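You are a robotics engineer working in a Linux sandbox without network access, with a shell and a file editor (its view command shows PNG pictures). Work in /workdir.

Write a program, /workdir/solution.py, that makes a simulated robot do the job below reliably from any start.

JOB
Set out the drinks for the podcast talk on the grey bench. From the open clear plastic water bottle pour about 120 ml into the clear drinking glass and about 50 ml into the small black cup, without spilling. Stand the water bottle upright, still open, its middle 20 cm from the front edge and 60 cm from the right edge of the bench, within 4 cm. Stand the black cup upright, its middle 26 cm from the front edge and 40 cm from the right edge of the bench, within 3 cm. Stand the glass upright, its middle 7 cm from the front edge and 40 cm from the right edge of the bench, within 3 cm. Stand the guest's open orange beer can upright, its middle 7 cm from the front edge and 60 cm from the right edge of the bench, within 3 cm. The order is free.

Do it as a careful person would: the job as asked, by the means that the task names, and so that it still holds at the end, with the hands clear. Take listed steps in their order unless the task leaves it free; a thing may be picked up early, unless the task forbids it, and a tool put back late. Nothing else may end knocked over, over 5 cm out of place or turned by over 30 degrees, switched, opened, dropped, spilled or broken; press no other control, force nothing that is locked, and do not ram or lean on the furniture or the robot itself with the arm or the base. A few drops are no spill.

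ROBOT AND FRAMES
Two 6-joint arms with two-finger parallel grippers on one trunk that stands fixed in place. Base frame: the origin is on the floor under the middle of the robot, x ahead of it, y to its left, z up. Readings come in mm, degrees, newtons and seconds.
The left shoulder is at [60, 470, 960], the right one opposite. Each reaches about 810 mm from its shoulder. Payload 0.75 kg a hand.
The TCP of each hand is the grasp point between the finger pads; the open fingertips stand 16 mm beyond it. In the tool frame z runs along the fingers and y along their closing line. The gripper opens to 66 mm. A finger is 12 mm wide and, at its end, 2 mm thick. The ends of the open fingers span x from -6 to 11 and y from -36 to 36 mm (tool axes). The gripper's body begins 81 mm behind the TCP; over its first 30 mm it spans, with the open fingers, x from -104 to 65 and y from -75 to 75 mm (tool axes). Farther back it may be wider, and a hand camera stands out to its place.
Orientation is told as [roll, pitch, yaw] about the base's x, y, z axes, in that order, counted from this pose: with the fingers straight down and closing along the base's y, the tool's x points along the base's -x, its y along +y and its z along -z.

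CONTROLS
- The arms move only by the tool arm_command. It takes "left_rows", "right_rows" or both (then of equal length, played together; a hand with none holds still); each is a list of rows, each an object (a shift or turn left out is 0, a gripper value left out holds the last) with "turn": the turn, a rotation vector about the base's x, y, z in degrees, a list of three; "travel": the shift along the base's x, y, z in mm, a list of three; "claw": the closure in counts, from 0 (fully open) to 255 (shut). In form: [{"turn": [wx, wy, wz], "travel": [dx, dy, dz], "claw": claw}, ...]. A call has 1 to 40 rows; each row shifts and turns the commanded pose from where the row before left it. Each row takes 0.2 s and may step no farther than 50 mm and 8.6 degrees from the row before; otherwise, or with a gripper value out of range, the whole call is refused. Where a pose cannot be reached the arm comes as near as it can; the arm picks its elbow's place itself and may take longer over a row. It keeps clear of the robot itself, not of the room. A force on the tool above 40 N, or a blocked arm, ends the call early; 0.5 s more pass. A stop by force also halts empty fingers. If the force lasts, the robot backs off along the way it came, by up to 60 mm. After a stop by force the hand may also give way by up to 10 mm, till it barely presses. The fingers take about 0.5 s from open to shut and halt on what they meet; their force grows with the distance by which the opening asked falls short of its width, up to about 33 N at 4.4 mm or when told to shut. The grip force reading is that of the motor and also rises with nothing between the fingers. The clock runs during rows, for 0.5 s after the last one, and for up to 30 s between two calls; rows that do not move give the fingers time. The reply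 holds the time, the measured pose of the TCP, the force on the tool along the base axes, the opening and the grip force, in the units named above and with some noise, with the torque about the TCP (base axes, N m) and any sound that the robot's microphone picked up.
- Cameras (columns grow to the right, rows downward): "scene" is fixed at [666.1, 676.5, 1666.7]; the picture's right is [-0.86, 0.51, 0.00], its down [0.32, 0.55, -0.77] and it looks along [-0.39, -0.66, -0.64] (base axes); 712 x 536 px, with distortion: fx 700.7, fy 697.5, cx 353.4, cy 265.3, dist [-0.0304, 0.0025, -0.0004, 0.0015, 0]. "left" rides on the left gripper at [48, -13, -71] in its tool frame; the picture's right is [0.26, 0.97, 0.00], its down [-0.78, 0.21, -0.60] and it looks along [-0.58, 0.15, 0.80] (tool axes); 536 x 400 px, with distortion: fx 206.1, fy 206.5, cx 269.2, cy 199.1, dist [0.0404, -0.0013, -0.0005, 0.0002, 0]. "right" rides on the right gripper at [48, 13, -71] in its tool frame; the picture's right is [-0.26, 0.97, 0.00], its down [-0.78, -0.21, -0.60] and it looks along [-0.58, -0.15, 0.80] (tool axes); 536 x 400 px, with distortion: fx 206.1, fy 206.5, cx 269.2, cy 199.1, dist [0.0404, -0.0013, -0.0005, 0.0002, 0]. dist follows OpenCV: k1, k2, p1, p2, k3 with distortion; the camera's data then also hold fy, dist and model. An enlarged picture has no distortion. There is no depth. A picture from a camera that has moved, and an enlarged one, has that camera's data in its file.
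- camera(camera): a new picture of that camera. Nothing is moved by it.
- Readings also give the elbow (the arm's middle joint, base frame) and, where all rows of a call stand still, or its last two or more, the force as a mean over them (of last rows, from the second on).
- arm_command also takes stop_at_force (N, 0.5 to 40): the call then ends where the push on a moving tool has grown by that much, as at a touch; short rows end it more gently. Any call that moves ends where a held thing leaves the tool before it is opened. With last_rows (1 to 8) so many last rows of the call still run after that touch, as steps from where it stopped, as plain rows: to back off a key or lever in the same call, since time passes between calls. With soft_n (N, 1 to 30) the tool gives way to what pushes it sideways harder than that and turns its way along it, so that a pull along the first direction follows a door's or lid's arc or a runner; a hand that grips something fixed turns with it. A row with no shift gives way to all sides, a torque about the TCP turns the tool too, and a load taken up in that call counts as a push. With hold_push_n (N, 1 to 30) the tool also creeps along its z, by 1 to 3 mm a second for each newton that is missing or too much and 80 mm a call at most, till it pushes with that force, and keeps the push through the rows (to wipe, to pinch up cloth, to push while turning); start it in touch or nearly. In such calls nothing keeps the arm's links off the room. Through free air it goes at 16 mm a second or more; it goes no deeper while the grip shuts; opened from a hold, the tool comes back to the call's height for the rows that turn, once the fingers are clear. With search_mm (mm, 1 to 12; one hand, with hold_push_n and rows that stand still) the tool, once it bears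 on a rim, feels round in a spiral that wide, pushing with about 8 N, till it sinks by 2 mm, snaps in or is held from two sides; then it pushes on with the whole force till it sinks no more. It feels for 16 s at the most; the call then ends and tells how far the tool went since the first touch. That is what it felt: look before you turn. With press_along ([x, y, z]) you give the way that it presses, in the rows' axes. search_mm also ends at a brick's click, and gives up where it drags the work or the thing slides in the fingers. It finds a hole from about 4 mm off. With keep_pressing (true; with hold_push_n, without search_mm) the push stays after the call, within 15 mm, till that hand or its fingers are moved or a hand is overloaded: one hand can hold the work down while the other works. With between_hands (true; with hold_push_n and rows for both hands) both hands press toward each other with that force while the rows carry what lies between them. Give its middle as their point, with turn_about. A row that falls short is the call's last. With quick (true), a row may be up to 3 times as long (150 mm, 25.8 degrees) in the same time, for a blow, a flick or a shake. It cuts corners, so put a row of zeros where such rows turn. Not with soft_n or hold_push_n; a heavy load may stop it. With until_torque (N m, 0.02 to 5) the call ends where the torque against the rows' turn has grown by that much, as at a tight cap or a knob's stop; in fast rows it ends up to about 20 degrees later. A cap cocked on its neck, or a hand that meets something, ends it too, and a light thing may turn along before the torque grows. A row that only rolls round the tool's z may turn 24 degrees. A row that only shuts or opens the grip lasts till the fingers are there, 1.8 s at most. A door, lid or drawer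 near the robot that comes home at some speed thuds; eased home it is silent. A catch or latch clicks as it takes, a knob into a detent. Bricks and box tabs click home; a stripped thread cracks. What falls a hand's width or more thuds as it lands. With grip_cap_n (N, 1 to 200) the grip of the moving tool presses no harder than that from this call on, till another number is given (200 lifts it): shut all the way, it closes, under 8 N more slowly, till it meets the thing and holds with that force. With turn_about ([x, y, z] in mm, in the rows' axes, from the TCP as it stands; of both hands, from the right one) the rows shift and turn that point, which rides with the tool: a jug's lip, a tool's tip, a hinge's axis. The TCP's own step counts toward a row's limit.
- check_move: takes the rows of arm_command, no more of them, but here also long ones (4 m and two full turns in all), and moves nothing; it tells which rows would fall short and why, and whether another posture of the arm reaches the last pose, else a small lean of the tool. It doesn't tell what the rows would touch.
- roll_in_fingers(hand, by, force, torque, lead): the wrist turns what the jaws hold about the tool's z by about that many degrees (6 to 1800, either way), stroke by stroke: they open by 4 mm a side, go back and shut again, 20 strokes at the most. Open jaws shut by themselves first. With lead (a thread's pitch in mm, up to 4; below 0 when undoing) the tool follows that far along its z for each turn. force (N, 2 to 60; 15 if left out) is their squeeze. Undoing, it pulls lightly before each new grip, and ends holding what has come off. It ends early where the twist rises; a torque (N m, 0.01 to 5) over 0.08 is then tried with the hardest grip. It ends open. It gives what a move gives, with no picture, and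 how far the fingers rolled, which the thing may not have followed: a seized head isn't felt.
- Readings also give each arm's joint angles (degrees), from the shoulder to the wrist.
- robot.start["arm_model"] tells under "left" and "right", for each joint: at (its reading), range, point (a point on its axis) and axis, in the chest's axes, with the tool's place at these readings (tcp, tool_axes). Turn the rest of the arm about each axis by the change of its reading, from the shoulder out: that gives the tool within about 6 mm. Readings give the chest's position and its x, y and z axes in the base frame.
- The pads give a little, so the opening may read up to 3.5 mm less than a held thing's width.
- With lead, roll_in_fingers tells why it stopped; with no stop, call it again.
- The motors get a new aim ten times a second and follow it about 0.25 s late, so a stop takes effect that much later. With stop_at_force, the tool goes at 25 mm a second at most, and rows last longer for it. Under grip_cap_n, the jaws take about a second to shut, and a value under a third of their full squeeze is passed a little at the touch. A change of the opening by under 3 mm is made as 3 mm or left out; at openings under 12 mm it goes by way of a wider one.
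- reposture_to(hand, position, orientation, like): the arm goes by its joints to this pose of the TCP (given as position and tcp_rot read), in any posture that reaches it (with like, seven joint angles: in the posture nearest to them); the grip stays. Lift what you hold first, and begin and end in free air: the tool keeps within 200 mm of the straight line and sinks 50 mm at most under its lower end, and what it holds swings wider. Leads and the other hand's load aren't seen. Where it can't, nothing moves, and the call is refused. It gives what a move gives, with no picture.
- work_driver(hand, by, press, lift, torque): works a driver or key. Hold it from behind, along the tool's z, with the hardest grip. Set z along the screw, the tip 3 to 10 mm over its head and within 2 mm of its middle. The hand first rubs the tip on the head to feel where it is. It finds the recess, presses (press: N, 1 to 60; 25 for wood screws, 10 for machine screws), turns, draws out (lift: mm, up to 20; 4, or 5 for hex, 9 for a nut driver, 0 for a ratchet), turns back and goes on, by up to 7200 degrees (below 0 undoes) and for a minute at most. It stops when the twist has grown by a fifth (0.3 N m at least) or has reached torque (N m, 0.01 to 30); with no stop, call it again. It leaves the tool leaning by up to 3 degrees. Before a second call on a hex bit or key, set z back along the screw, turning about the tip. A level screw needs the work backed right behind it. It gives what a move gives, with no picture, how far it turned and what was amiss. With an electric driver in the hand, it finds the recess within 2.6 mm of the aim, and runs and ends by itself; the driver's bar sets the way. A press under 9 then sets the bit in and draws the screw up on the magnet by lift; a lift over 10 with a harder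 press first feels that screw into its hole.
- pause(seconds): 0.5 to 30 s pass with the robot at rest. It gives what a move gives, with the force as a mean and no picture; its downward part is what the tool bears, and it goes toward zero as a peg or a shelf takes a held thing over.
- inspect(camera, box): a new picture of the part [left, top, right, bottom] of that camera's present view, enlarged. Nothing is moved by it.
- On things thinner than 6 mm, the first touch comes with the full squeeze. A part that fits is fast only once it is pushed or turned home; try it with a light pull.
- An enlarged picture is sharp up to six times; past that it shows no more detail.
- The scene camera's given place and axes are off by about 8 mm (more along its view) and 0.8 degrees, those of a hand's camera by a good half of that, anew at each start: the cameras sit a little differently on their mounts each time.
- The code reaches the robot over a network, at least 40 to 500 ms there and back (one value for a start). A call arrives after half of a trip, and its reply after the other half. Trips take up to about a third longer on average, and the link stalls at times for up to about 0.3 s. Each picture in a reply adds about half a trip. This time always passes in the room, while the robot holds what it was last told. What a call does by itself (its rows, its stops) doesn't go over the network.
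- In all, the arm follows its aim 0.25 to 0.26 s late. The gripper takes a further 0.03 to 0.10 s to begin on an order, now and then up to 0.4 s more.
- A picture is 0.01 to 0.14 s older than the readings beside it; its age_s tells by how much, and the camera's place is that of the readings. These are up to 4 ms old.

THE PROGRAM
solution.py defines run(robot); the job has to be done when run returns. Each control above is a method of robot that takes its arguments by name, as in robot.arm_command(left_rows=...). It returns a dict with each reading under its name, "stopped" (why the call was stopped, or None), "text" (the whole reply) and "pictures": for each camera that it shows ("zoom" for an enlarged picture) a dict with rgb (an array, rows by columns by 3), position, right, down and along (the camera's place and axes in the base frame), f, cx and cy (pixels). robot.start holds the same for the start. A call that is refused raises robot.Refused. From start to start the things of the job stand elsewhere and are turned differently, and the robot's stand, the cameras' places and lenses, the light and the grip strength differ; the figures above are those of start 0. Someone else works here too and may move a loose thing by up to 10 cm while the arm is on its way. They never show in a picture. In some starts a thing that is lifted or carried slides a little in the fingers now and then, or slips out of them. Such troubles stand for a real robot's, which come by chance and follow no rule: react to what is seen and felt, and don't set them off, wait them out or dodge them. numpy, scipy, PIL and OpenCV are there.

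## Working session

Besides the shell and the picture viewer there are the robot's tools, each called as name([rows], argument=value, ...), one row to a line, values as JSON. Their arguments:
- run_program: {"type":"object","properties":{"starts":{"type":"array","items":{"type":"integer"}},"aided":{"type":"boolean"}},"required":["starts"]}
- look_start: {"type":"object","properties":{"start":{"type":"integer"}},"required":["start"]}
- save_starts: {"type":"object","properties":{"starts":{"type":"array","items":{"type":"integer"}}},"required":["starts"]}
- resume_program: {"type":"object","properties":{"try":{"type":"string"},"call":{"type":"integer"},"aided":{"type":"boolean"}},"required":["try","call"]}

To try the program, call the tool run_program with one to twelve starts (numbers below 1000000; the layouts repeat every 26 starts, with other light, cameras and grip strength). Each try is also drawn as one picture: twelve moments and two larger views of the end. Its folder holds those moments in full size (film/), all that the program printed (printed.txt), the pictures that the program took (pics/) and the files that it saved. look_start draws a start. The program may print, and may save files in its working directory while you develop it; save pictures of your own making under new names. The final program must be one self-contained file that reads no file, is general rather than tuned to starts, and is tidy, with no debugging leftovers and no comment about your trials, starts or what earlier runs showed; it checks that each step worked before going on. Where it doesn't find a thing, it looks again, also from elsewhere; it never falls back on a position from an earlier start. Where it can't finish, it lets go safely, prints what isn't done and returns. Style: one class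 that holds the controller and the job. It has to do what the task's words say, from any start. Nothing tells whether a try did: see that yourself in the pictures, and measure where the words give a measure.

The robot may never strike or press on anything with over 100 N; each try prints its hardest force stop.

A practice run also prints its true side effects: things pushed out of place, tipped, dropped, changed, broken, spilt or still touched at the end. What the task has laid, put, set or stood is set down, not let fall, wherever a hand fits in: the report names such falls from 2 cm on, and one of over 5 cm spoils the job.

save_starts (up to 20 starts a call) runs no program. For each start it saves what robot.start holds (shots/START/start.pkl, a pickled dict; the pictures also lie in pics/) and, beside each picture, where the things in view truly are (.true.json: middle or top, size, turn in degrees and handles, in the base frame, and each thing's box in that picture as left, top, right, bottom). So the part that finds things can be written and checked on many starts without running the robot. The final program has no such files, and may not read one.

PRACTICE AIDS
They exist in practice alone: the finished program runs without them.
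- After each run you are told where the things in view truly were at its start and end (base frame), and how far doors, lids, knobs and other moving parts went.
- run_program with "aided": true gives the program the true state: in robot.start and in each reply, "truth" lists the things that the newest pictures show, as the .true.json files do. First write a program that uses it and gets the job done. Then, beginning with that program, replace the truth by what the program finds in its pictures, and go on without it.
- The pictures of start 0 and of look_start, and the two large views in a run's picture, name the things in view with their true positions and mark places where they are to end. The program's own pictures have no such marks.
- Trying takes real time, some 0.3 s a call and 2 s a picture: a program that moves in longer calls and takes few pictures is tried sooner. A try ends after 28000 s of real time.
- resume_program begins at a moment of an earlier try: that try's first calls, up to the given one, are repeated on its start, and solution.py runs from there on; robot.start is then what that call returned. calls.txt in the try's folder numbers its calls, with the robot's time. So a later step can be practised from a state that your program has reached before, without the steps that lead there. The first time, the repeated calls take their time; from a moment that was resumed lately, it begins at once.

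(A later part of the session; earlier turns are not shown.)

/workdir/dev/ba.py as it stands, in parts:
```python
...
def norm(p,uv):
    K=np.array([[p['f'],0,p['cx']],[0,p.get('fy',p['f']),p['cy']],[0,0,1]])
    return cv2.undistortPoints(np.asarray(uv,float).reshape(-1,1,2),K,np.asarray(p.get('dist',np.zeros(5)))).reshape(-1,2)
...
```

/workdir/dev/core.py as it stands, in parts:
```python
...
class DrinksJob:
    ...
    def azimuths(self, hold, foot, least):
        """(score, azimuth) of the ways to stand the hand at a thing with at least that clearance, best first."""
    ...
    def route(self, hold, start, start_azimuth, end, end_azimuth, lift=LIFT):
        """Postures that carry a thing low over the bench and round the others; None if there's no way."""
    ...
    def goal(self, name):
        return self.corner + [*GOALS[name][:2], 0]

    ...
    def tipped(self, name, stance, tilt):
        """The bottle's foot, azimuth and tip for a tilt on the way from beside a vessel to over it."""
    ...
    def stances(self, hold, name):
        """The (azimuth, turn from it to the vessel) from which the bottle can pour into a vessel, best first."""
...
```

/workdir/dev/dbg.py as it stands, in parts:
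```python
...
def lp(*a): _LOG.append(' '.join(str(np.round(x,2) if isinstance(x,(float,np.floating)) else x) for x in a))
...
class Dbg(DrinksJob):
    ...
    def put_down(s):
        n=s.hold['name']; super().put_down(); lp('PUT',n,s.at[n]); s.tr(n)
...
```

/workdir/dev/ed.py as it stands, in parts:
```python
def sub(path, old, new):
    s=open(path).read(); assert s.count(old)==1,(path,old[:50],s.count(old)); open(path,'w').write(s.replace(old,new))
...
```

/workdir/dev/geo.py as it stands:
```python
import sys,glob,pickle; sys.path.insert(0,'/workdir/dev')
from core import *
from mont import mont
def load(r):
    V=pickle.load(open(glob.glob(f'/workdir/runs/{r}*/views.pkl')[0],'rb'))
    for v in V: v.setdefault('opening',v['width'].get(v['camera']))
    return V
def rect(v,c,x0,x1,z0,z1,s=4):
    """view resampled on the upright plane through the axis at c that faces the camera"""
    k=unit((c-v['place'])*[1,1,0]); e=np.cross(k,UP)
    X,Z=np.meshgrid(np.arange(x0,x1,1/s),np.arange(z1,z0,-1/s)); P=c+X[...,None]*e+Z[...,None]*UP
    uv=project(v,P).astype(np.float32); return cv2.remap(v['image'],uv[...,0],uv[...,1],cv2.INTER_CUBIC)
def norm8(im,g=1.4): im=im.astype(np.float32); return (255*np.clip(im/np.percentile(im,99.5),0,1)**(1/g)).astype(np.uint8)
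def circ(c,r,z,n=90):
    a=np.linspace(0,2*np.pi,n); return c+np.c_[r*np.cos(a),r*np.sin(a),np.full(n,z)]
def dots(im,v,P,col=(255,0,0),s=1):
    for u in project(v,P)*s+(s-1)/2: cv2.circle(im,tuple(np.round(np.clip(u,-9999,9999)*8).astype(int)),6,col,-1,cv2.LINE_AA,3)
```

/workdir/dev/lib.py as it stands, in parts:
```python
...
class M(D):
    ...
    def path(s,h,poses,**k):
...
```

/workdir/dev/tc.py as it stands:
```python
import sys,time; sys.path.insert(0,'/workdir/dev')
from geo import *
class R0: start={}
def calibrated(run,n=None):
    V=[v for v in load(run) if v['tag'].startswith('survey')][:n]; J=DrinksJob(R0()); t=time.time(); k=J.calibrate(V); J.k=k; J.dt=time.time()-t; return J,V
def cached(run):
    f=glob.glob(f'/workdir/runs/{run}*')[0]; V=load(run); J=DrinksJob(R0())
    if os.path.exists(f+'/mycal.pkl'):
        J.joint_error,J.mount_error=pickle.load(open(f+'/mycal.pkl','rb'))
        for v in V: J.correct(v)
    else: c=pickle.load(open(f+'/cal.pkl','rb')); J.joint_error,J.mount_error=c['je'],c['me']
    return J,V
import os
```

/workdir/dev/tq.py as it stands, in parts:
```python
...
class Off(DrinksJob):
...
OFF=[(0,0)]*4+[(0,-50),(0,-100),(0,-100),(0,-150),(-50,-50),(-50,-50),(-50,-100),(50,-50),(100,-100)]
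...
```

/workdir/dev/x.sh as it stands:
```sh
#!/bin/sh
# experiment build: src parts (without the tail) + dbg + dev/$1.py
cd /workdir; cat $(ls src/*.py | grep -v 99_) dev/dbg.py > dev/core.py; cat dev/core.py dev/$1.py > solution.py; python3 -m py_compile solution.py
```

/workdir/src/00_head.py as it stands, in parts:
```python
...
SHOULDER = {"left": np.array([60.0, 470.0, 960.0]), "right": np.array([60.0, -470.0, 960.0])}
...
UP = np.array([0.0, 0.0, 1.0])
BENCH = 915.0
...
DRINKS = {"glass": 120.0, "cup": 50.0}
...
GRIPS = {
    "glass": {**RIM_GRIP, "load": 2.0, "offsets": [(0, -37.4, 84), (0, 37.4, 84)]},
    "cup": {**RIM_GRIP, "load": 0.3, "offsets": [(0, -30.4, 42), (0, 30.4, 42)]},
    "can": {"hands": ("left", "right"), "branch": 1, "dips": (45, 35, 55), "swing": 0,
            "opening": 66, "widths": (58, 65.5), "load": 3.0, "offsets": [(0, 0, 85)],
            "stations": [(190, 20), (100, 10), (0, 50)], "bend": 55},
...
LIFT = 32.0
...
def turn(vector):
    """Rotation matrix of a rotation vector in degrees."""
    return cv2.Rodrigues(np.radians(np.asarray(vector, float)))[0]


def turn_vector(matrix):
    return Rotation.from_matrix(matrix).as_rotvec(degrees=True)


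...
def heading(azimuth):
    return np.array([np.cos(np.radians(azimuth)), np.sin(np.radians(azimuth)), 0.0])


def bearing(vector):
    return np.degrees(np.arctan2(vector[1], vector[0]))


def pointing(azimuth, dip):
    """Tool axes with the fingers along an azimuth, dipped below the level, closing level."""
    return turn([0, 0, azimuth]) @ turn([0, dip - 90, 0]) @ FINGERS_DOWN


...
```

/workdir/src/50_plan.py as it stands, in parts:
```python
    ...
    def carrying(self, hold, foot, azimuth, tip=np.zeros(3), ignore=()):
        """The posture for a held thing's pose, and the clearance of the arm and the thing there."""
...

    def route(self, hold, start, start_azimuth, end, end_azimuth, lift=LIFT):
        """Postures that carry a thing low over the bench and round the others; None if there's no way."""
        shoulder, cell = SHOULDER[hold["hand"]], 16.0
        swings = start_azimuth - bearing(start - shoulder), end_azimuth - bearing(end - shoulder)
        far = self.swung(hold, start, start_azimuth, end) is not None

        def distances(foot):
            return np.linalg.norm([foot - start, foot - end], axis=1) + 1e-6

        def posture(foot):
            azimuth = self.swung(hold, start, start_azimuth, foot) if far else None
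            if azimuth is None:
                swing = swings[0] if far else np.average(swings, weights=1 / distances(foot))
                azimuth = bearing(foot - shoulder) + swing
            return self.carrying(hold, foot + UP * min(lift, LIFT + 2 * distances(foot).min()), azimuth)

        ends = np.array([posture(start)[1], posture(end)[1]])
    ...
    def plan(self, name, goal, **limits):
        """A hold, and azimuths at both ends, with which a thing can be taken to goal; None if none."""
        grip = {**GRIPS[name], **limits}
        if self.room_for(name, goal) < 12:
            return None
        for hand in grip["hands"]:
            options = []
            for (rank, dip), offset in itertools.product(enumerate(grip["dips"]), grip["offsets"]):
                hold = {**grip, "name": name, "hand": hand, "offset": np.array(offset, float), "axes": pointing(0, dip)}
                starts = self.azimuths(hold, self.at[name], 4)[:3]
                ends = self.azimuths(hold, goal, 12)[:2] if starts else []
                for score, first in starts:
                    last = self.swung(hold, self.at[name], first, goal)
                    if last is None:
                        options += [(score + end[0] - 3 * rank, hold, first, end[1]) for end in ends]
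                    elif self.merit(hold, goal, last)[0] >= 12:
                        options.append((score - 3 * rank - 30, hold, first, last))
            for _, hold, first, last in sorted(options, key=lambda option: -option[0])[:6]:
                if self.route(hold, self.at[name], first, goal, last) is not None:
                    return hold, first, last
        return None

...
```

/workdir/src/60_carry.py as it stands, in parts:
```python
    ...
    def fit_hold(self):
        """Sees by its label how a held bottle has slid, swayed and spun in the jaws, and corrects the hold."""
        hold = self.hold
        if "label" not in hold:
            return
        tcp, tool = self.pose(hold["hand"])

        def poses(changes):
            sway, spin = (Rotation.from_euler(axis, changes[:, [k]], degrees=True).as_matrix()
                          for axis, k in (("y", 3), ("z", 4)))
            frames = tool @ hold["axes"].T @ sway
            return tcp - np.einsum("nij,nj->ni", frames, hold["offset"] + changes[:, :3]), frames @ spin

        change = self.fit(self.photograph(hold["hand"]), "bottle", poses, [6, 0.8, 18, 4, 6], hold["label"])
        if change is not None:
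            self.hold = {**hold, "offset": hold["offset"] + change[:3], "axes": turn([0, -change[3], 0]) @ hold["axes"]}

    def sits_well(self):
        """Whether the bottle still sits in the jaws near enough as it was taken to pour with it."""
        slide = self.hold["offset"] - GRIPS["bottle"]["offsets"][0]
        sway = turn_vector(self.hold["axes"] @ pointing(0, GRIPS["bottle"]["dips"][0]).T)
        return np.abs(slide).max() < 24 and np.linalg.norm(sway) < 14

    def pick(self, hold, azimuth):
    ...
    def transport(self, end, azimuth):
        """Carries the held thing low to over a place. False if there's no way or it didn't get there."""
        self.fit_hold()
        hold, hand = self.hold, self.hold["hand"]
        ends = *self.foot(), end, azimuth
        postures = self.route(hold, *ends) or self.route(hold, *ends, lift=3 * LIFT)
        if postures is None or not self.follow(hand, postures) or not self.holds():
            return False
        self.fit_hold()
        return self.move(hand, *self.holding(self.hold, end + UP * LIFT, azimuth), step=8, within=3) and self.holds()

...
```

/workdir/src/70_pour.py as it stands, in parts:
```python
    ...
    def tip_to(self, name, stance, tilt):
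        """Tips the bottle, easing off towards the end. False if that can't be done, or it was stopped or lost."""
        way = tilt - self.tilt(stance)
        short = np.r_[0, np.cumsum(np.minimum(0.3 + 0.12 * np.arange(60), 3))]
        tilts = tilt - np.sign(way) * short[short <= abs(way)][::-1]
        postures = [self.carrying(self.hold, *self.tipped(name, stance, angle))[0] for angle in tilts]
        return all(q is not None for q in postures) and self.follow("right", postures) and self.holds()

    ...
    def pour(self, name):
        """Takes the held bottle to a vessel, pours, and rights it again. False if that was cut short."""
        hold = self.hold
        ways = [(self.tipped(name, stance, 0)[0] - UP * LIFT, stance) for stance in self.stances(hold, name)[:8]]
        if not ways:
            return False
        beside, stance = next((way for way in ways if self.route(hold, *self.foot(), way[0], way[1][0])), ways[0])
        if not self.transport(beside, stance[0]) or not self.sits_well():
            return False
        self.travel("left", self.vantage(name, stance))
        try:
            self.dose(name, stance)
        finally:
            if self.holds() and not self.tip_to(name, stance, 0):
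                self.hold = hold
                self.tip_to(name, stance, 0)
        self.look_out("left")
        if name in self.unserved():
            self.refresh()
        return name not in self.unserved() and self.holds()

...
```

```bash
cd /workdir; grep -n "TRANSPORTED False" runs/045_start1022/log.txt; n=$(grep -n "TRANSPORTED False" runs/045_start1022/log.txt | head -1 | cut -d: -f1); sed -n "$((n-22)),$((n+75))p" runs/045_start1022/log.txt | cut -c1-190
```

```text
228:TRANSPORTED False [492.  -2. 915.]
#190 t289.1 tip glass 82.4 -> 82.6 True lip [  2.5  -0.4 114.6] poured 74 R 291 brink 267 w 59.4
   watch 25 glass v 74 [-2.5  6.7  1.8] err [1.5 4.9 1.8]
   water v 74 h 42.25 step 0.066 second 0.010 ml 102
   watch 25 glass v 75 [-2.6  6.9  2. ] err [1.4 5.1 2. ]
   water v 75 h 42.25 step 0.060 second 0.007 ml 102
   fit v 76 off [-2.9  0.8 94. ] lean [0.  9.7 0. ] mid err [-2.  -2.1 -2. ] tilt 82.7 83
#196 t297.4 tip glass 85.9 -> 85.7 True lip [  1.5  -0.1 112.6] poured 102 R 222 brink 236 w 59.4
#198 t301.2 tip glass 82.2 -> 82.0 True lip [  1.8  -0.8 114.9] poured 102 R 304 brink 236 w 59.4
   watch 25 glass v 77 [-2.5  6.7  1.8] err [1.5 5.  1.8]
   water v 77 h 42.50 step 0.060 second 0.008 ml 103
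   watch 25 glass v 78 [-2.5  6.6  1.8] err [1.6 4.8 1.8]
   water v 78 h 42.75 step 0.066 second 0.009 ml 104
   fit v 79 off [-4.5  1.7 94.6] lean [ 0.  10.4  0. ] mid err [-1.8 -2.6 -0.8] tilt 81.9 82
#204 t309.5 tip glass 86.4 -> 86.4 True lip [  1.5  -0.1 110.8] poured 103 R 206 brink 224 w 59.4
#206 t313.4 tip glass 82.9 -> 82.6 True lip [  2.    0.4 114.3] poured 103 R 292 brink 224 w 59.4
   watch 25 glass v 80 [-2.5  6.6  1.8] err [1.6 4.9 1.8]
   water v 80 h 46.25 step 0.063 second 0.016 ml 116
   watch 25 glass v 81 [-2.5  6.7  1.8] err [1.5 5.  1.8]
   water v 81 h 46.25 step 0.068 second 0.014 ml 116
#211 t327.3 tip glass 0.0 -> -0.3 True lip [-116.     0.1  245.4] poured 116 R 0 brink 215 w 59.4
#212 t329.4 repost l [-53. -22.  85.   0.  85.   0.] miss [-0.1  1.1  0.9  0.1 -0.5  0.2]
   fit v 82 off [-5.2  0.7 94.1] lean [ 0.  10.2  0. ] mid err [-0.5 -4.4 -1.8] tilt 0.5 0
TRANSPORTED False [492.  -2. 915.]
   truth bottle [471.0, -263.0, 1057.0] tilt 0 yaw 32.0 [950.0, 1163.0]
#214 t333.2 move r 1 [ 468.6 -271.4 1021.1] miss [-0.6 -0.2  0.8] [ 0.4 -0.5  0.4] q [  2.  10. 112. -99. -67.  63.] w 59.4 F5
#215 t335.0 move r 1 [ 468.6 -271.4 1006.1] miss [0.2 0.8 4. ] [ 0.2 -0.4  0.1] q [  3.  11. 113. -98. -66.  61.] w 59.4 F8
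#216 grip r 66 -> 65.9 0.1 [ 468.6 -270.5 1007.8]
#217 t339.6 move r 1 [ 468.6 -270.5 1079.8] miss [ 0.8 -1.4 -9. ] [-0.7  1.2 -0.4] q [   3.    5.  107. -105.  -68.   75.] w 65.9 F10
#218 t341.6 move r 1 [ 446.3 -361.8 1097. ] miss [ 0.4 -0.1 -3.6] [-0.   0.5 -0. ] q [ -12.    1.  107. -109.  -82.   73.] w 65.9 F9
#219 t343.2 move r 1 [ 426.2 -443.9 1162.9] miss [-0.7  0.5 -1.1] [ 0.2 -0.3  0.1] q [ -26.   -0.   96. -111.  -99.   80.] w 65.9 F17
PUT bottle [ 470.5 -266.5  915. ]
   truth bottle [472.0, -252.0, 1023.0] tilt 6 yaw 32.0 [913.0, 1134.0]
#220 t344.0 repost l [-53. -22.  85.   0.  85.   0.] miss [ 0.   1.   0.3 -0.1  0.2  0.1]
#221 t348.4 repost r [ 45. -22.  85.   0.  85.   0.] miss [-0.2  0.5  0.7 -0.1 -0.  -0. ]
   search can v85 n3 r8 [383.8 178.8] 0.86 err [3.8 0.8]
   search cup v85 n3 r8 [ 557.8 -201.9] 0.69 err [ 3.8 -3.9]
   search cup v85 n3 r130 [ 557.8 -201.9] 0.69 err [ 3.8 -3.9]
   search glass v85 n3 r8 [ 361.3 -201.9] 0.54 err [ 0.3 -3.9]
   search bottle v85 n3 r8 [ 476.9 -256.1] 0.47 err [ 4.9 -4.1]
PICK bottle [ 3.  0. 90.] dip 10.0 az 52.16
#225 t350.8 repost l [-53. -22.  85.   0.  85.   0.] miss [ 0.1  1.   0.2 -0.2  0.3  0.2]
#226 t354.7 repost r [-25. -27. 135. -96. -75.  74.] miss [ 0.1  1.2 -0.3 -0.5  0.3 -0.2]
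   search can v88 n3 r8 [384.  178.8] 0.78 err [4.  0.8]
   search cup v88 n3 r8 [ 558.4 -201.1] 0.84 err [ 4.4 -3.1]
   search glass v88 n3 r8 [ 363.9 -199.9] 0.49 err [ 2.9 -1.9]
   search bottle v88 n3 r8 [ 476.3 -255.3] 0.50 err [ 4.3 -3.3]
#230 t356.9 move r 1 [ 418.4 -331.5 1077.4] miss [-1.1 -0.7  0.2] [-1.  -0.1  0.2] q [ -4. -15. 135. -82. -56.  60.] w 65.9 F12
WATCH 20 bottle v 89 [ 0.1 10.6  3.6] err [4.4 7.3 3.6]
#232 t359.6 move r 1 [ 478.2 -242.3 1077. ] miss [ 0.1 -0.3 -1.5] [-0.5 -0.   0.4] q [ 13.  -2. 122. -70. -41.  55.] w 65.9 F14
WATCH 11 bottle v 90 [-5.9 -5.3 -2. ] err [-1.5  2.  -2. ]
#234 t363.6 move r 1 [ 478.2 -242.3 1005. ] miss [-0.2  1.8 -0.7] [-0.1 -0.1  0.3] q [ 14.   7. 128. -56. -48.  36.] w 65.9 F8
LABEL v 91 [-5.2  2.5  1.9] off [ 5.6 -4.3 87.4] err [ 1.2  9.8 -0.1]
#236 grip r 0 -> 53.8 21.1 [ 478.  -240.6 1003.7]
#237 t367.4 move r 1 [ 478.2 -242.3 1036.3] miss [ 1.6 -0.4  8. ] [ 0.7 -1.  -0.4] q [ 14.   2. 126. -60. -45.  44.] w 53.8 F14
PICKED True
   truth bottle [467.0, -253.0, 1063.0] tilt 3 yaw 32.0 [954.0, 1171.0]
   fit v 92 off [ 9.1  0.7 59.9] lean [0.  5.3 0. ] mid err [ 3.3 -1.2 26.6] tilt 6.4 3
   fit v 93 off [10.7  1.3 62.1] lean [0.  3.2 0. ] mid err [ 8.  -4.1 24.2] tilt 1.4 8
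#241 t373.7 move r 1 [ 564.6 -321.3 1009.1] miss [0.2 0.1 3.3] [ 0.5 -0.5 -0.1] q [ 15.   8. 122.  -6. -28.   5.] w 53.8 F7
TRANSPORTED True [ 554.8 -325.8  915. ]
   truth bottle [548.0, -321.0, 1033.0] tilt 6 yaw -2.0 [923.0, 1143.0]
   fit v 94 off [ 6.6  1.6 56.5] lean [0.  7.1 0. ] mid err [ 8.3 -5.3 28.8] tilt 4.5 6
   fit v 95 off [ 7.7  2.4 55.7] lean [0.  9.1 0. ] mid err [ 9.2 -2.9 30.3] tilt 1.9 11
#245 t382.6 move r 1 [ 497.2    4.1 1002.7] miss [0.8 1.4 3.6] [ 0.2 -0.1 -0.1] q [ 53.  28.  87.  78. -20. -69.] w 53.8 F12
TRANSPORTED True [492.  -2. 915.]
   truth bottle [482.0, 1.0, 1027.0] tilt 12 yaw 12.0 [914.0, 1140.0]
#246 t384.4 move r 1 [498.1   5.7 982.7] miss [ 1.   1.4 20.5] [ 1.4 -1.7  0.1] q [ 53.  29.  87.  69. -22. -61.] w 53.8 F14
#247 t387.4 move r 1 [498.1   5.7 967.7] miss [ 1.7  0.6 35.5] [ 2.5 -2.7 -0.4] q [ 54.  29.  88.  64. -23. -56.] w 53.8 F19
#248 grip r 66 -> 65.8 0.1 [497.7   4.2 961.5]
#249 t392.1 move r 1 [ 497.7    4.2 1033.5] miss [-0.8 -0.1 -6.3] [-0.3  0.6  0.3] q [ 53.  26.  85.  92. -20. -85.] w 65.8 F7
#250 t394.1 move r 1 [ 417.5  -45.3 1050.1] miss [-1.9  0.1 -4.3] [-0.2  1.   0.4] q [ 59.  10. 106.  84. -25. -73.] w 65.8 F19
#251 t395.7 move r 1 [ 345.4  -89.8 1115.2] miss [-0.3 -1.  -2. ] [-0.1  0.1  0.2] q [ 66.  -8. 114. 101. -32. -91.] w 65.8 F16
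PUT bottle [492.8  -0.4 915. ]
   truth bottle [464.0, -11.0, 1021.0] tilt 0 yaw 13.0 [915.0, 1128.0]
#252 t396.6 repost l [-53. -22.  85.   0.  85.   0.] miss [ 0.1  0.7  0.2 -0.2  0.2  0.2]
#253 t399.6 repost r [ 45. -22.  85.   0.  85.   0.] miss [ 0.1  1.3  1.   0.3 -0.4 -0.4]
   search can v98 n3 r8 [383.8 178.4] 0.86 err [3.8 0.4]
   search cup v98 n3 r8 [ 557.  -202.5] 0.95 err [ 3.  -4.5]
   search glass v98 n3 r8 [ 361.1 -202.1] 0.54 err [ 0.1 -4.1]
   search bottle v98 n3 r8 [478.8  -5.4] 0.12 err [14.8  5.6]
   search bottle v98 n3 r130 [468.4 -12. ] 0.70 err [ 4.4 -1. ]
PICK bottle [ 3.  0. 90.] dip 10.0 az 33.27
#257 t401.5 repost l [-53. -22.  85.   0.  85.   0.] miss [ 0.1  0.6  0.2 -0.2  0.2  0.3]
#258 t404.7 repost r [ 70. -14. 124.  80. -37. -70.] miss [-0.3 -0.2 -0.   0.1  0.6 -0. ]
   search can v101 n3 r8 [383.8 178.6] 0.85 err [3.8 0.6]
   search cup v101 n3 r8 [ 557.6 -200.9] 0.69 err [ 3.6 -2.9]
   search cup v101 n3 r130 [ 557.6 -200.9] 0.69 err [ 3.6 -2.9]
   search glass v101 n3 r8 [ 364.9 -196.3] 0.23 err [3.9 1.7]
   search glass v101 n3 r130 [ 430.5 -337.1] 0.28 err [  69.5 -139.1]
   search bottle v101 n3 r8 [470. -12.] 0.53 err [ 6. -1.]
#262 t407.5 move r 1 [ 388.6  -64.4 1077.4] miss [-0.1  0.1 -9.7] [-0.3  0.9  0.3] q [ 61.   4. 116.  59. -32. -49.] w 65.8 F15
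WATCH 20 bottle v 102 [-8.1 -4.3  0.1] err [-2.  -5.3  0.1]
#265 t410.9 move r 2 [ 464.5  -14.7 1077. ] miss [ 0.7  0.1 -1. ] [0.  0.3 0. ] q [ 55.  17.  96.  62. -25. -56.] w 65.8 F9
WATCH 11 bottle v 103 [ 2.3 -0.1  0.5] err [ 0.3 -5.5  0.5]
#267 t415.1 move r 1 [ 464.5  -14.7 1005. ] miss [-1.9  1.  -6. ] [-0.2  0.7  0.1] q [ 56.  24. 101.  45. -32. -36.] w 65.9 F7
LABEL v 104 [2.5 0.9 0.6] off [-0.7  2.5 83.4] err [ 0.5 -4.4  0.6]
#269 grip r 0 -> 59.4 20.8 [462.7 -13.8 998.7]
#270 t419.1 move r 1 [ 464.5  -14.7 1031. ] miss [1.5 0.3 8.2] [ 0.7 -0.7 -0.3] q [ 55.  21.  99.  50. -29. -42.] w 59.4 F12
```

```bash
cd /workdir; cat dev/tq.py | head -60; grep -n "^bench\|^PICK\|^POUR\|   fit" runs/045_start1022/log.txt | cut -c1-170 | head -40; python3 - <<'P'
import json
for t in json.load(open('/workdir/shots/8/pics/000_scene.true.json')) if 0 else []: pass
import glob
f=glob.glob('/workdir/shots/8/**/*scene*.true.json',recursive=True); print(f)
d=json.load(open(f[0])); 
for t in (d if isinstance(d,list) else d.get('things',d)): print({k:t[k] for k in t if k in('name','centre','middle','size','yaw','foot_top_z')})
P
```

```text
"""offline planner test on real (n<26) or random layouts, with one thing pushed aside"""
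import sys,time,os; sys.path.insert(0,'/workdir/dev')
from tc import *
from tp import world
class Off(DrinksJob):
    out=''
    def look_round(s): pass
    def look_out(s,*a): pass
    def refresh(s): pass
    def survey(s): pass
    def sits_well(s): return True
    def travel(s,*a): pass
    def dose(s,n,st): s.poured[n]=DRINKS[n]
    def holds(s): return True
    def tip_to(s,*a): return True
    def foot(s): return s.f,s.a
    def pick(s,h,a):
        n=h['name']; s.hold=h; s.f,s.a=s.at.pop(n),a
        s.out+='| %s %s d%d s%+d %d q%d'%(n[:3],h['hand'][0],round(np.degrees(np.arcsin(-h['axes'][2,2]))),np.sign(h['offset'][1]),round(a-bearing(s.f-SHOULDER[h['hand']])),s.carrying(h,s.f+UP*LIFT,a)[0][2])
        if s.poured.get(n): s.out+=' FULL'
        return True
    def transport(s,e,a):
        r=s.route(s.hold,s.f,s.a,e,a)
        if r is None: s.out+=' HIGH'; r=s.route(s.hold,s.f,s.a,e,a,3*LIFT)
        if r is None: s.out+=' NOROUTE'; return False
        s.f,s.a=e,a; s.qm=min(q[2] for q in r); return True
    def vantage(s,n,st):
        q=super().vantage(n,st); p,R=forward('left',q); eye=p+R@CAMERA_PLACE['left']-s.at[n]-UP*.8*THINGS[n]['height']
        s.out+=' [%s %d/%d v%d/%d]'%(n[0],round(st[0]-bearing(s.at[n]-SHOULDER['right'])),st[1],np.linalg.norm(eye),round(np.degrees(np.arcsin(unit(eye)[2])))); return q
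    def put_down(s):
        n=s.hold['name']; s.out+=' >%s%d q%d '%('' if np.linalg.norm(s.f-s.goal(n))<1 else str((s.f-s.corner)[:2].astype(int)),round(s.a-bearing(s.f-SHOULDER[s.hold['hand']])),s.qm); s.at[n]=s.f+np.r_[s.rng.uniform(-8,8,2),0]; s.hold=None
BOX={'bottle':(515,625,-65,55),'glass':(435,625,-200,-85),'cup':(315,480,-220,-20),'can':(325,475,95,305)}
OFF=[(0,0)]*4+[(0,-50),(0,-100),(0,-100),(0,-150),(-50,-50),(-50,-50),(-50,-100),(50,-50),(100,-100)]
def make(s):
    rng=np.random.default_rng(s+1000*int(os.environ.get('SEED',0))); J=Off(R0()); J.rng=rng
    if s<26:
        W=world(s); J.corner=W.corner; J.at={n:p+np.r_[rng.uniform(-5,5,2),0] for n,p in W.at.items()}
    else:
        o=OFF[rng.integers(len(OFF))]; J.corner=np.array([290+o[0],-600+o[1],BENCH])
        while True:
            J.at={n:np.array([rng.uniform(*b[:2])+o[0],rng.uniform(*b[2:])+o[1],BENCH]) for n,b in BOX.items()}
            if min(np.linalg.norm(a-b) for a,b in itertools.combinations(J.at.values(),2))>100: break
    if os.environ.get('PUSH'):
        while True:
            n=list(BOX)[rng.integers(4)]; p=J.at[n]+heading(rng.uniform(0,360))*rng.uniform(40,100); r=p-J.corner
            if 40<r[0]<395 and r[1]>365 and not(r[0]>235 and r[1]>780) and min(np.linalg.norm(p-q) for k,q in J.at.items() if k!=n)>100: J.at[n]=p; J.out+='push '+n; break
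    return J
if __name__=='__main__':
    for s in eval(sys.argv[1]):
        J=make(s); t=time.time(); start={n:(p-J.corner)[:2].astype(int).tolist() for n,p in J.at.items()}
        try: J.work()
        except RuntimeError as e: J.out+=' FAIL %s %s'%(e,start)
        print(s,J.corner[:2],J.out,'%.0fs'%(time.time()-t),flush=True)
21:bench [ 292. -602.  915.] [ 290. -600.]
36:PICK cup [  0.  -30.4  42. ] dip 60.0 az 56.07
50:PICKED True
69:PICK glass [  0.  -37.4  84. ] dip 60.0 az 36.61
83:PICKED True
102:PICK bottle [ 3.  0. 90.] dip 10.0 az 52.21
117:PICKED True
119:   fit v 43 off [ 0.3  0.6 88.6] lean [0. 1. 0.] mid err [ 0.4 -5.8 -0.7] tilt 1.5 1
120:   fit v 44 off [ 0.4  0.7 88.3] lean [0.  1.5 0. ] mid err [ 0.8 -4.5  0.2] tilt 0.8 1
138:PICK bottle [ 3.  0. 90.] dip 10.0 az 32.18
154:PICKED True
156:   fit v 54 off [ 0.3  1.  88.7] lean [0.  1.4 0. ] mid err [ 1.1 -4.4  0.3] tilt 2.3 2
157:   fit v 55 off [ 0.5  0.7 90. ] lean [0.  2.1 0. ] mid err [-0.6 -4.9 -1.1] tilt 1.0 1
161:POUR glass stance [76.7 70. ] swing 35 vantage [-63.3   9.8  92.5 -15.6  17.2  16.5]
168:   fit v 58 off [ 0.1  0.8 90.2] lean [0.  2.6 0. ] mid err [-2.2 -2.8 -0.8] tilt 54.4 55
173:   fit v 60 off [-0.6  1.6 91.3] lean [0.  4.8 0. ] mid err [-1.6 -2.6 -1.1] tilt 62.9 64
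178:   fit v 62 off [-0.3  1.8 91.5] lean [0.  4.5 0. ] mid err [-2.2 -2.4 -1.3] tilt 72.0 73
183:   fit v 64 off [-0.1  1.4 91.3] lean [0.  4.5 0. ] mid err [-1.7 -2.4 -1.5] tilt 75.3 76
190:   fit v 67 off [ 0.1  1.6 91.8] lean [0.  4.3 0. ] mid err [-1.6 -2.6 -1.7] tilt 78.2 79
197:   fit v 70 off [-3.   1.1 93.9] lean [0.  9.3 0. ] mid err [-1.4 -2.6 -2.4] tilt 78.6 79
204:   fit v 73 off [-2.7  0.6 93.6] lean [0.  9.7 0. ] mid err [-1.7 -3.  -2.1] tilt 81.1 82
211:   fit v 76 off [-2.9  0.8 94. ] lean [0.  9.7 0. ] mid err [-2.  -2.1 -2. ] tilt 82.7 83
218:   fit v 79 off [-4.5  1.7 94.6] lean [ 0.  10.4  0. ] mid err [-1.8 -2.6 -0.8] tilt 81.9 82
227:   fit v 82 off [-5.2  0.7 94.1] lean [ 0.  10.2  0. ] mid err [-0.5 -4.4 -1.8] tilt 0.5 0
245:PICK bottle [ 3.  0. 90.] dip 10.0 az 52.16
260:PICKED True
262:   fit v 92 off [ 9.1  0.7 59.9] lean [0.  5.3 0. ] mid err [ 3.3 -1.2 26.6] tilt 6.4 3
263:   fit v 93 off [10.7  1.3 62.1] lean [0.  3.2 0. ] mid err [ 8.  -4.1 24.2] tilt 1.4 8
267:   fit v 94 off [ 6.6  1.6 56.5] lean [0.  7.1 0. ] mid err [ 8.3 -5.3 28.8] tilt 4.5 6
268:   fit v 95 off [ 7.7  2.4 55.7] lean [0.  9.1 0. ] mid err [ 9.2 -2.9 30.3] tilt 1.9 11
287:PICK bottle [ 3.  0. 90.] dip 10.0 az 33.27
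304:PICKED True
306:   fit v 105 off [-1.7 -0.4 81.5] lean [0.  0.9 0. ] mid err [ 1.6 -4.7  2.3] tilt 1.9 2
307:   fit v 106 off [-0.8  0.1 82.4] lean [0. 1. 0.] mid err [ 0.2 -5.7 -0.1] tilt 1.6 1
311:POUR cup stance [18.4 70. ] swing -10 vantage [ -48.    35.5   53.9  -17.9   37.9 -102.7]
318:   fit v 109 off [-0.7  0.4 81.9] lean [0.  4.3 0. ] mid err [-0.1 -1.8 -2.2] tilt 81.9 82
323:   fit v 111 off [ 0.2  1.  83.3] lean [0.  3.2 0. ] mid err [ 0.5 -3.1 -2.8] tilt 82.6 82
328:   fit v 113 off [-0.6  0.6 82.5] lean [0.  4.1 0. ] mid err [ 0.7 -1.9 -2.3] tilt 82.8 83
335:   fit v 116 off [-0.5  0.7 82.7] lean [0.  3.7 0. ] mid err [ 0.3 -2.  -2.8] tilt 84.8 85
342:   fit v 119 off [ 0.3  0.6 82.9] lean [0.  3.4 0. ] mid err [ 0.1 -2.2 -2.5] tilt 85.3 85
['/workdir/shots/8/pics/000_scene.true.json']
{'name': 'water bottle', 'centre': [601.0, -53.0, 1021.0], 'size': [64.0, 64.0, 213.0], 'yaw': -42.0, 'foot_top_z': [915.0, 1128.0]}
{'name': 'glass', 'centre': [439.0, -184.0, 961.0], 'size': [80.0, 78.0, 92.0], 'yaw': -141.0, 'foot_top_z': [915.0, 1007.0]}
{'name': 'mixing cup', 'centre': [315.0, -85.0, 940.0], 'size': [64.0, 62.0, 50.0], 'yaw': 91.0, 'foot_top_z': [915.0, 965.0]}
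{'name': 'open beer can', 'centre': [380.0, 178.0, 972.0], 'size': [66.0, 64.0, 115.0], 'yaw': 49.0, 'foot_top_z': [915.0, 1030.0]}
{'name': 'green spray bottle trigger', 'centre': [678.0, 524.0, 1105.0]}
{'name': 'green spray bottle', 'centre': [648.0, 513.0, 1032.0], 'size': [86.0, 70.0, 234.0], 'yaw': -160.0, 'foot_top_z': [915.0, 1149.0]}
{'name': 'hair dryer', 'centre': [667.0, 318.0, 942.0], 'size': [170.0, 195.0, 80.0], 'yaw': -90.0, 'foot_top_z': [883.0, 1002.0]}
{'name': 'face towel', 'centre': [521.0, -426.0, 918.0]}
```

```bash
cd /workdir; cat dev/tc.py | head -30; cat > dev/ts.py <<'P'
"""offline: stances and routes with a swayed / slid bottle"""
import sys,time,os; sys.path.insert(0,'/workdir/dev')
from tq import *
for o in sorted(set(OFF)):
    J=Off(R0()); J.corner=np.array([290+o[0],-600+o[1],BENCH]); J.at={'glass':J.goal('glass'),'cup':J.goal('cup'),'can':J.corner+[90,780,0]}
    h0={**GRIPS['bottle'],'name':'bottle','hand':'right','offset':np.array([3.,0,90]),'axes':pointing(0,10)}
    g=J.goal('bottle'); last=J.azimuths(h0,g,12)[0][1]; out=''
    s0={n:J.stances(h0,n)[0] for n in DRINKS}
    for sway,z in [(0,90),(5,92),(10,94),(14,100),(-5,90),(-10,90),(0,113),(10,113),(0,125),(20,110)]:
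        h={**h0,'axes':turn([0,sway,0])@h0['axes'],'offset':np.array([3-sway*.7,0,z])}
        st={n:J.stances(h,n) for n in DRINKS}; out+=' |%d,%d g%d c%d '%(sway,z,len(st['glass']),len(st['cup']))
        for n in DRINKS:
            f=J.tipped(n,s0[n],0)[0]-UP*LIFT
            out+='L' if J.route(h,f,s0[n][0],g,last) else 'H' if J.route(h,f,s0[n][0],g,last,3*LIFT) else '-'
    print(o,out,flush=True)
P
time python3 dev/ts.py
```

```text
import sys,time; sys.path.insert(0,'/workdir/dev')
from geo import *
class R0: start={}
def calibrated(run,n=None):
    V=[v for v in load(run) if v['tag'].startswith('survey')][:n]; J=DrinksJob(R0()); t=time.time(); k=J.calibrate(V); J.k=k; J.dt=time.time()-t; return J,V
def cached(run):
    f=glob.glob(f'/workdir/runs/{run}*')[0]; V=load(run); J=DrinksJob(R0())
    if os.path.exists(f+'/mycal.pkl'):
        J.joint_error,J.mount_error=pickle.load(open(f+'/mycal.pkl','rb'))
        for v in V: J.correct(v)
    else: c=pickle.load(open(f+'/cal.pkl','rb')); J.joint_error,J.mount_error=c['je'],c['me']
    return J,V
import os
(-50, -100)  |0,90 g25 c21 LL |5,92 g24 c9 LL |10,94 g17 c6 LL |14,100 g12 c1 -- |-5,90 g29 c29 LL |-10,90 g34 c32 HH |0,113 g14 c20 LL |10,113 g14 c3 -- |0,125 g13 c16 LL |20,110 g10 c0 --
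(-50, -50)  |0,90 g27 c23 LL |5,92 g20 c7 LL |10,94 g13 c3 LL |14,100 g10 c0 -- |-5,90 g35 c30 LL |-10,90 g37 c33 HH |0,113 g14 c22 LL |10,113 g11 c1 -- |0,125 g10 c15 LL |20,110 g6 c2 -L
(0, -150)  |0,90 g31 c18 LL |5,92 g25 c9 LL |10,94 g20 c7 LL |14,100 g15 c3 -- |-5,90 g35 c25 LL |-10,90 g39 c28 HH |0,113 g19 c18 LL |10,113 g18 c5 -- |0,125 g16 c16 LL |20,110 g10 c0 --
(0, -100)  |0,90 g31 c19 LL |5,92 g26 c7 LL |10,94 g20 c5 -L |14,100 g16 c1 -- |-5,90 g42 c27 LL |-10,90 g40 c29 HH |0,113 g19 c19 LL |10,113 g18 c3 -- |0,125 g17 c15 LL |20,110 g11 c0 --
(0, -50)  |0,90 g36 c20 LL |5,92 g26 c6 LL |10,94 g21 c2 L- |14,100 g16 c0 -- |-5,90 g43 c28 LL |-10,90 g43 c30 HH |0,113 g18 c18 LL |10,113 g19 c1 -- |0,125 g17 c13 LL |20,110 g14 c0 --
(0, 0)  |0,90 g41 c16 LL |5,92 g26 c4 LL |10,94 g16 c0 -- |14,100 g13 c0 -- |-5,90 g45 c24 LL |-10,90 g46 c30 HH |0,113 g18 c13 LL |10,113 g15 c0 -- |0,125 g15 c11 LL |20,110 g12 c1 --
(50, -50)  |0,90 g42 c12 LL |5,92 g27 c2 LL |10,94 g19 c1 -- |14,100 g16 c0 -- |-5,90 g45 c21 LL |-10,90 g46 c24 HH |0,113 g23 c11 LL |10,113 g19 c0 -- |0,125 g19 c9 LL |20,110 g17 c0 --
(100, -100)  |0,90 g43 c11 LL |5,92 g30 c4 LL |10,94 g19 c3 -L |14,100 g16 c0 -L |-5,90 g46 c18 LL |-10,90 g46 c22 HL |0,113 g23 c13 LL |10,113 g17 c1 -L |0,125 g20 c11 LL |20,110 g17 c0 -L
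real	2m27.995s
user	2m27.802s
sys	0m0.132s
```

```bash
cd /workdir; cp -r src /tmp/src_bak6; cat dev/ed.py; cat > /tmp/e.py <<'P'
import sys; sys.path.insert(0,'/workdir/dev')
from ed import *
P
cat > dev/ts.py <<'P'
"""offline: routes to the goal with a swayed / slid bottle, any end azimuth"""
import sys,time,os; sys.path.insert(0,'/workdir/dev')
from tq import *
for o in sorted(set(OFF))[int(sys.argv[1])::2]:
    J=Off(R0()); J.corner=np.array([290+o[0],-600+o[1],BENCH]); J.at={'glass':J.goal('glass'),'cup':J.goal('cup'),'can':J.corner+[90,780,0]}
    h0={**GRIPS['bottle'],'name':'bottle','hand':'right','offset':np.array([3.,0,90]),'axes':pointing(0,10)}
    g=J.goal('bottle'); out=''
    s0={n:J.stances(h0,n)[0] for n in DRINKS}
    for sway,z in [(10,94),(14,100),(10,113),(20,110),(-14,90)]:
        h={**h0,'axes':turn([0,sway,0])@h0['axes'],'offset':np.array([3-sway*.7,0,z])}
        A=[a for _,a in J.azimuths(h,g,12)]; b=bearing(g-SHOULDER['right'])
        out+='\n  |%d,%d %s '%(sway,z,[round(a-b) for a in A])
        for n in DRINKS:
            f=J.tipped(n,s0[n],0)[0]-UP*LIFT; out+=' s%d:'%round(s0[n][0]-bearing(f-SHOULDER['right']))
            for last in A: out+='L' if J.route(h,f,s0[n][0],g,last) else 'H' if J.route(h,f,s0[n][0],g,last,3*LIFT) else '-'
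    print(o,out,flush=True)
P
(python3 dev/ts.py 0 > /tmp/a0 & python3 dev/ts.py 1 > /tmp/a1; wait); cat /tmp/a0 /tmp/a1
```

```text
def sub(path, old, new):
    s=open(path).read(); assert s.count(old)==1,(path,old[:50],s.count(old)); open(path,'w').write(s.replace(old,new))
def between(path, start, end, new):
    s=open(path).read(); a=s.index(start); b=s.index(end,a) if end else len(s); open(path,'w').write(s[:a]+new+s[b:])
(-50, -100) 
  |10,94 [-15, -25, -35, 15, -45, 25, 35, -55]  s47:LL-L-LL- s44:L--L-LL-
  |14,100 [-15, -25, -35, 15, -45, 25, 35, -55]  s47:---L-LL- s44:---L-LL-
  |10,113 [-15, -25, -35, 15, -45, 25, 35, -55]  s47:---L-LL- s44:---L-LL-
  |20,110 [-15, -25, -35, 15, -45, 25, 35]  s47:---L-LL s44:---L-LL
  |-14,90 []  s47: s44:
(0, -150) 
  |10,94 [-15, -25, -35, 15, -45, 25, 35, -55]  s55:LL-L-LL- s48:L--L-LL-
  |14,100 [-15, -25, -35, 15, -45, 25, 35, -55]  s55:---L-LL- s48:---L-LL-
  |10,113 [-15, -25, -35, 15, -45, 25, 35, -55]  s55:---L-LL- s48:---L-LL-
  |20,110 [-15, -25, -35, 15, -45, 25, 35]  s55:---L-LL s48:---L-LL
  |-14,90 []  s55: s48:
(0, -50) 
  |10,94 [-15, -25, -35, 15, -45, 25, 35, -55]  s47:LL-L-LL- s3:-LLLLLLL
  |14,100 [-15, -25, -35, 15, -45, 25, 35, -55]  s47:---L-LL- s3:--------
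  |10,113 [-15, -25, -35, 15, -45, 25, 35, -55]  s47:---L-LL- s3:--------
  |20,110 [-15, -25, -35, 15, 25, 35, -5, -45, 5]  s47:---LLL--L s3:---LLL--L
  |-14,90 []  s47: s3:
(50, -50) 
  |10,94 [-15, -25, -35, 15, 25, 35, -45, -55]  s50:---LLL-- s2:--L-LL--
  |14,100 [-15, -25, 15, 25, -35, 35, -45]  s50:--LL-L- s2:-------
  |10,113 [-15, -25, 15, -35, 25, 35, -45, -55]  s50:--L-LL-- s2:--------
  |20,110 [-15, -25, 15, -5, 5, 25, -35, 35, -45]  s50:--L-LL-L- s2:--L-LL-L-
  |-14,90 []  s50: s2:
(-50, -50) 
  |10,94 [-15, -25, -35, 15, -45, 25, 35, -55]  s49:L--L-LL- s-1:LLLLLLLL
  |14,100 [-15, -25, -35, 15, -45, 25, 35, -55]  s49:---L-LL- s-1:--------
  |10,113 [-15, -25, -35, 15, -45, 25, 35, -55]  s49:---L-LL- s-1:--------
  |20,110 [-15, -25, -35, 15, -45, 25, 35, -5, 5]  s49:---L-LL-L s-1:LLL-L--L-
  |-14,90 []  s49: s-1:
(0, -100) 
  |10,94 [-15, -25, -35, 15, -45, 25, 35, -55]  s49:---L-LL- s33:L--L-LL-
  |14,100 [-15, -25, -35, 15, -45, 25, 35, -55]  s49:---L-LL- s33:---L-LL-
  |10,113 [-15, -25, -35, 15, -45, 25, 35, -55]  s49:---L-LL- s33:---L-LL-
  |20,110 [-15, -25, -35, 15, -45, 25, 35, -5, 5]  s49:---L-LL-L s33:---L-LL-L
  |-14,90 []  s49: s33:
(0, 0) 
  |10,94 [-15, -25, -35, 15, 25, 35, -45, -55]  s50:---LLL-- s2:--LLLLLL
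  |14,100 [-15, -25, 15, 25, -35, 35, -45]  s50:--LL-L- s2:-------
  |10,113 [-15, -25, 15, -35, 25, 35, -45, -55]  s50:--L-LL-- s2:--------
  |20,110 [-15, -25, 15, -5, 25, 5, -35, 35, -45]  s50:--L-LL-L- s2:--L-LL-L-
  |-14,90 []  s50: s2:
(100, -100) 
  |10,94 [-15, -25, 15, 25, -35, 35, -45, -55]  s49:--LL-L-- s41:LLLLLLLL
  |14,100 [-15, -25, 15, 25, -35, 35, -45]  s49:--LL-L- s41:LLLLLLL
  |10,113 [-15, -25, 15, 25, -35, 35, -45]  s49:--LL-L- s41:LLLLLLL
  |20,110 [-15, 15, -25, -5, 5, 25, -35, 35, -45]  s49:-L--LL-L- s41:LLLLLLLLL
  |-14,90 []  s49: s41:
```

```bash
cd /workdir; cat > /tmp/e.py <<'P'
import sys; sys.path.insert(0,'/workdir/dev')
from ed import *
p='src/50_plan.py'
sub(p,'''    def route(self, hold, start, start_azimuth, end, end_azimuth, lift=LIFT):
        """Postures that carry a thing low over the bench and round the others; None if there's no way."""
''','''    def route(self, hold, start, start_azimuth, end, end_azimuth, lift=LIFT, lean=0.0):
        """Postures that carry a thing low over the bench and round the others; None if there's no way.

        With lean, the thing is tipped by that much away from the hand until it nears the end.
        """
''')
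sub(p,'''            return self.carrying(hold, foot + UP * min(lift, LIFT + 2 * distances(foot).min()), azimuth)
''','''            tip = heading(azimuth + 90) * lean * min(distances(foot)[1] / 50, 1)
            return self.carrying(hold, foot + UP * min(lift, LIFT + 2 * distances(foot).min()), azimuth, tip)
''')
sub(p,'''                hold = {**grip, "name": name, "hand": hand, "offset": np.array(offset, float), "axes": pointing(0, dip)}
''','''                hold = {**grip, "name": name, "hand": hand, "offset": np.array(offset, float),
                        "axes": pointing(0, dip), "sway": 0.0}
''')
p='src/60_carry.py'
sub(p,'''        if change is not None:
            self.hold = {**hold, "offset": hold["offset"] + change[:3], "axes": turn([0, -change[3], 0]) @ hold["axes"]}
''','''        # Its weight draws a bottle down through the jaws, so a fit that has it higher is a false one.
        if change is not None and hold["offset"][2] + change[2] > hold["offsets"][0][2] - 15:
            self.hold = {**hold, "offset": hold["offset"] + change[:3], "sway": hold["sway"] + change[3],
                         "axes": turn([0, -change[3], 0]) @ hold["axes"]}
''')
sub(p,'''        slide = self.hold["offset"] - GRIPS["bottle"]["offsets"][0]
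        sway = turn_vector(self.hold["axes"] @ pointing(0, GRIPS["bottle"]["dips"][0]).T)
        return np.abs(slide).max() < 24 and np.linalg.norm(sway) < 14
''','''        return np.abs(self.hold["offset"] - self.hold["offsets"][0]).max() < 24 and abs(self.hold["sway"]) < 14
''')
sub(p,'''        postures = self.route(hold, *ends) or self.route(hold, *ends, lift=3 * LIFT)
''','''        postures = (self.route(hold, *ends) or self.route(hold, *ends, lift=3 * LIFT)
                    or self.route(hold, *ends, lean=1.2 * hold["sway"]))
''')
p='src/70_pour.py'
sub(p,'''                self.hold = hold
                self.tip_to(name, stance, 0)
''','''                swayed, self.hold = self.hold, hold
                self.tip_to(name, stance, 0)
                self.hold = swayed
''')
P
python3 /tmp/e.py; sh dev/x.sh e18
cat > dev/ts.py <<'P'
"""offline: routes to the goal with a swayed / slid bottle"""
import sys,time,os; sys.path.insert(0,'/workdir/dev')
from tq import *
for o in sorted(set(OFF))[int(sys.argv[1])::2]:
    J=Off(R0()); J.corner=np.array([290+o[0],-600+o[1],BENCH]); J.at={'glass':J.goal('glass'),'cup':J.goal('cup'),'can':J.corner+[90,780,0]}
    h0={**GRIPS['bottle'],'name':'bottle','hand':'right','offset':np.array([3.,0,90]),'axes':pointing(0,10)}
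    g=J.goal('bottle'); out=''; last=J.azimuths(h0,g,12)[0][1]
    s0={n:J.stances(h0,n)[0] for n in DRINKS}
    for sway,z in [(7,94),(10,94),(14,100),(10,113),(20,110),(25,120),(3,125),(6,130),(-14,90)]:
        h={**h0,'axes':turn([0,sway,0])@h0['axes'],'offset':np.array([3-sway*.7,0,z])}
        out+=' |%d,%d '%(sway,z)
        for n in DRINKS:
            f=J.tipped(n,s0[n],0)[0]-UP*LIFT; a=h,f,s0[n][0],g,last
            out+='L' if J.route(*a) else 'H' if J.route(*a,3*LIFT) else 'T' if J.route(*a,lean=-1.2*sway) else '-'
    print(o,out,flush=True)
P
(python3 dev/ts.py 0 > /tmp/a0 & python3 dev/ts.py 1 > /tmp/a1; wait); cat /tmp/a0 /tmp/a1
```

```text
(-50, -100)  |7,94 LL |10,94 LL |14,100 TT |10,113 TT |20,110 -- |25,120 -- |3,125 LL |6,130 LL |-14,90 HH
(0, -150)  |7,94 LL |10,94 LL |14,100 TT |10,113 TT |20,110 -- |25,120 -- |3,125 LL |6,130 LL |-14,90 HH
(0, -50)  |7,94 LL |10,94 LT |14,100 TT |10,113 TT |20,110 -- |25,120 -- |3,125 LL |6,130 LL |-14,90 HH
(50, -50)  |7,94 LT |10,94 TT |14,100 -T |10,113 TT |20,110 -- |25,120 -- |3,125 LL |6,130 TL |-14,90 HH
(-50, -50)  |7,94 LL |10,94 LL |14,100 -T |10,113 TT |20,110 -L |25,120 -- |3,125 LL |6,130 LL |-14,90 HH
(0, -100)  |7,94 LL |10,94 TL |14,100 TT |10,113 TT |20,110 -- |25,120 -- |3,125 LL |6,130 LL |-14,90 HH
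(0, 0)  |7,94 LT |10,94 TT |14,100 -T |10,113 -T |20,110 -T |25,120 -- |3,125 LL |6,130 TL |-14,90 HH
(100, -100)  |7,94 TL |10,94 TL |14,100 -L |10,113 TL |20,110 -L |25,120 -T |3,125 LL |6,130 TL |-14,90 H-
```

```bash
cd /workdir; cat > /tmp/e.py <<'P'
import sys; sys.path.insert(0,'/workdir/dev')
from ed import *
p='src/50_plan.py'
sub(p,'''        With lean, the thing is tipped by that much away from the hand until it nears the end.
''','''        With lean, the thing is carried tipped away from the hand by that much.
''')
sub(p,'''            tip = heading(azimuth + 90) * lean * min(distances(foot)[1] / 50, 1)
            return self.carrying(hold, foot + UP * min(lift, LIFT + 2 * distances(foot).min()), azimuth, tip)
''','''            height = min(lift, LIFT + 2 * distances(foot).min())
            return self.carrying(hold, foot + UP * height, azimuth, heading(azimuth + 90) * lean)
''')
P
python3 /tmp/e.py; sh dev/x.sh e18; sed -i "s/'T' if J.route(\*a,lean=-1.2\*sway)/'T' if J.route(*a,lean=-sway) else 'U' if J.route(*a,lean=-1.3*sway)/" dev/ts.py
(python3 dev/ts.py 0 > /tmp/a0 & python3 dev/ts.py 1 > /tmp/a1; wait); cat /tmp/a0 /tmp/a1
```

```text
(-50, -100)  |7,94 LL |10,94 LL |14,100 TT |10,113 TT |20,110 TT |25,120 TT |3,125 LL |6,130 LL |-14,90 HH
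(0, -150)  |7,94 LL |10,94 LL |14,100 TT |10,113 TT |20,110 TT |25,120 TT |3,125 LL |6,130 LL |-14,90 HH
(0, -50)  |7,94 LL |10,94 LT |14,100 TT |10,113 TT |20,110 TT |25,120 TT |3,125 LL |6,130 LL |-14,90 HH
(50, -50)  |7,94 LT |10,94 TT |14,100 TT |10,113 TT |20,110 TT |25,120 TT |3,125 LL |6,130 TL |-14,90 HH
(-50, -50)  |7,94 LL |10,94 LL |14,100 TT |10,113 TT |20,110 TL |25,120 TT |3,125 LL |6,130 LL |-14,90 HH
(0, -100)  |7,94 LL |10,94 TL |14,100 TT |10,113 TT |20,110 TT |25,120 TT |3,125 LL |6,130 LL |-14,90 HH
(0, 0)  |7,94 LT |10,94 TT |14,100 TT |10,113 TT |20,110 TT |25,120 TT |3,125 LL |6,130 TL |-14,90 HH
(100, -100)  |7,94 TL |10,94 TL |14,100 TL |10,113 TL |20,110 TL |25,120 TT |3,125 LL |6,130 TL |-14,90 HT
```

```bash
cd /workdir; sed -i 's/lean=1.2 \* hold\["sway"\]/lean=hold["sway"]/' src/60_carry.py; grep -n "lean" src/*.py; sed -i "s/ if r is None: s.out+=' NOROUTE'/ if r is None: s.out+=' NOROUTE'/" dev/tq.py; python3 - <<'P'
s=open('/workdir/dev/dbg.py').read()
if 'def route' not in s:
    s=s.replace("    def put_down(s):","    def route(s,*a,**k):\n        r=super().route(*a,**k)\n        if k: lp('ROUTE',k,r is not None)\n        return r\n    def put_down(s):")
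    open('/workdir/dev/dbg.py','w').write(s)
P
sh dev/x.sh e18
```

```text
src/50_plan.py:110:    def route(self, hold, start, start_azimuth, end, end_azimuth, lift=LIFT, lean=0.0):
src/50_plan.py:113:        With lean, the thing is carried tipped away from the hand by that much.
src/50_plan.py:128:            return self.carrying(hold, foot + UP * height, azimuth, heading(azimuth + 90) * lean)
src/60_carry.py:85:                    or self.route(hold, *ends, lean=hold["sway"]))
```

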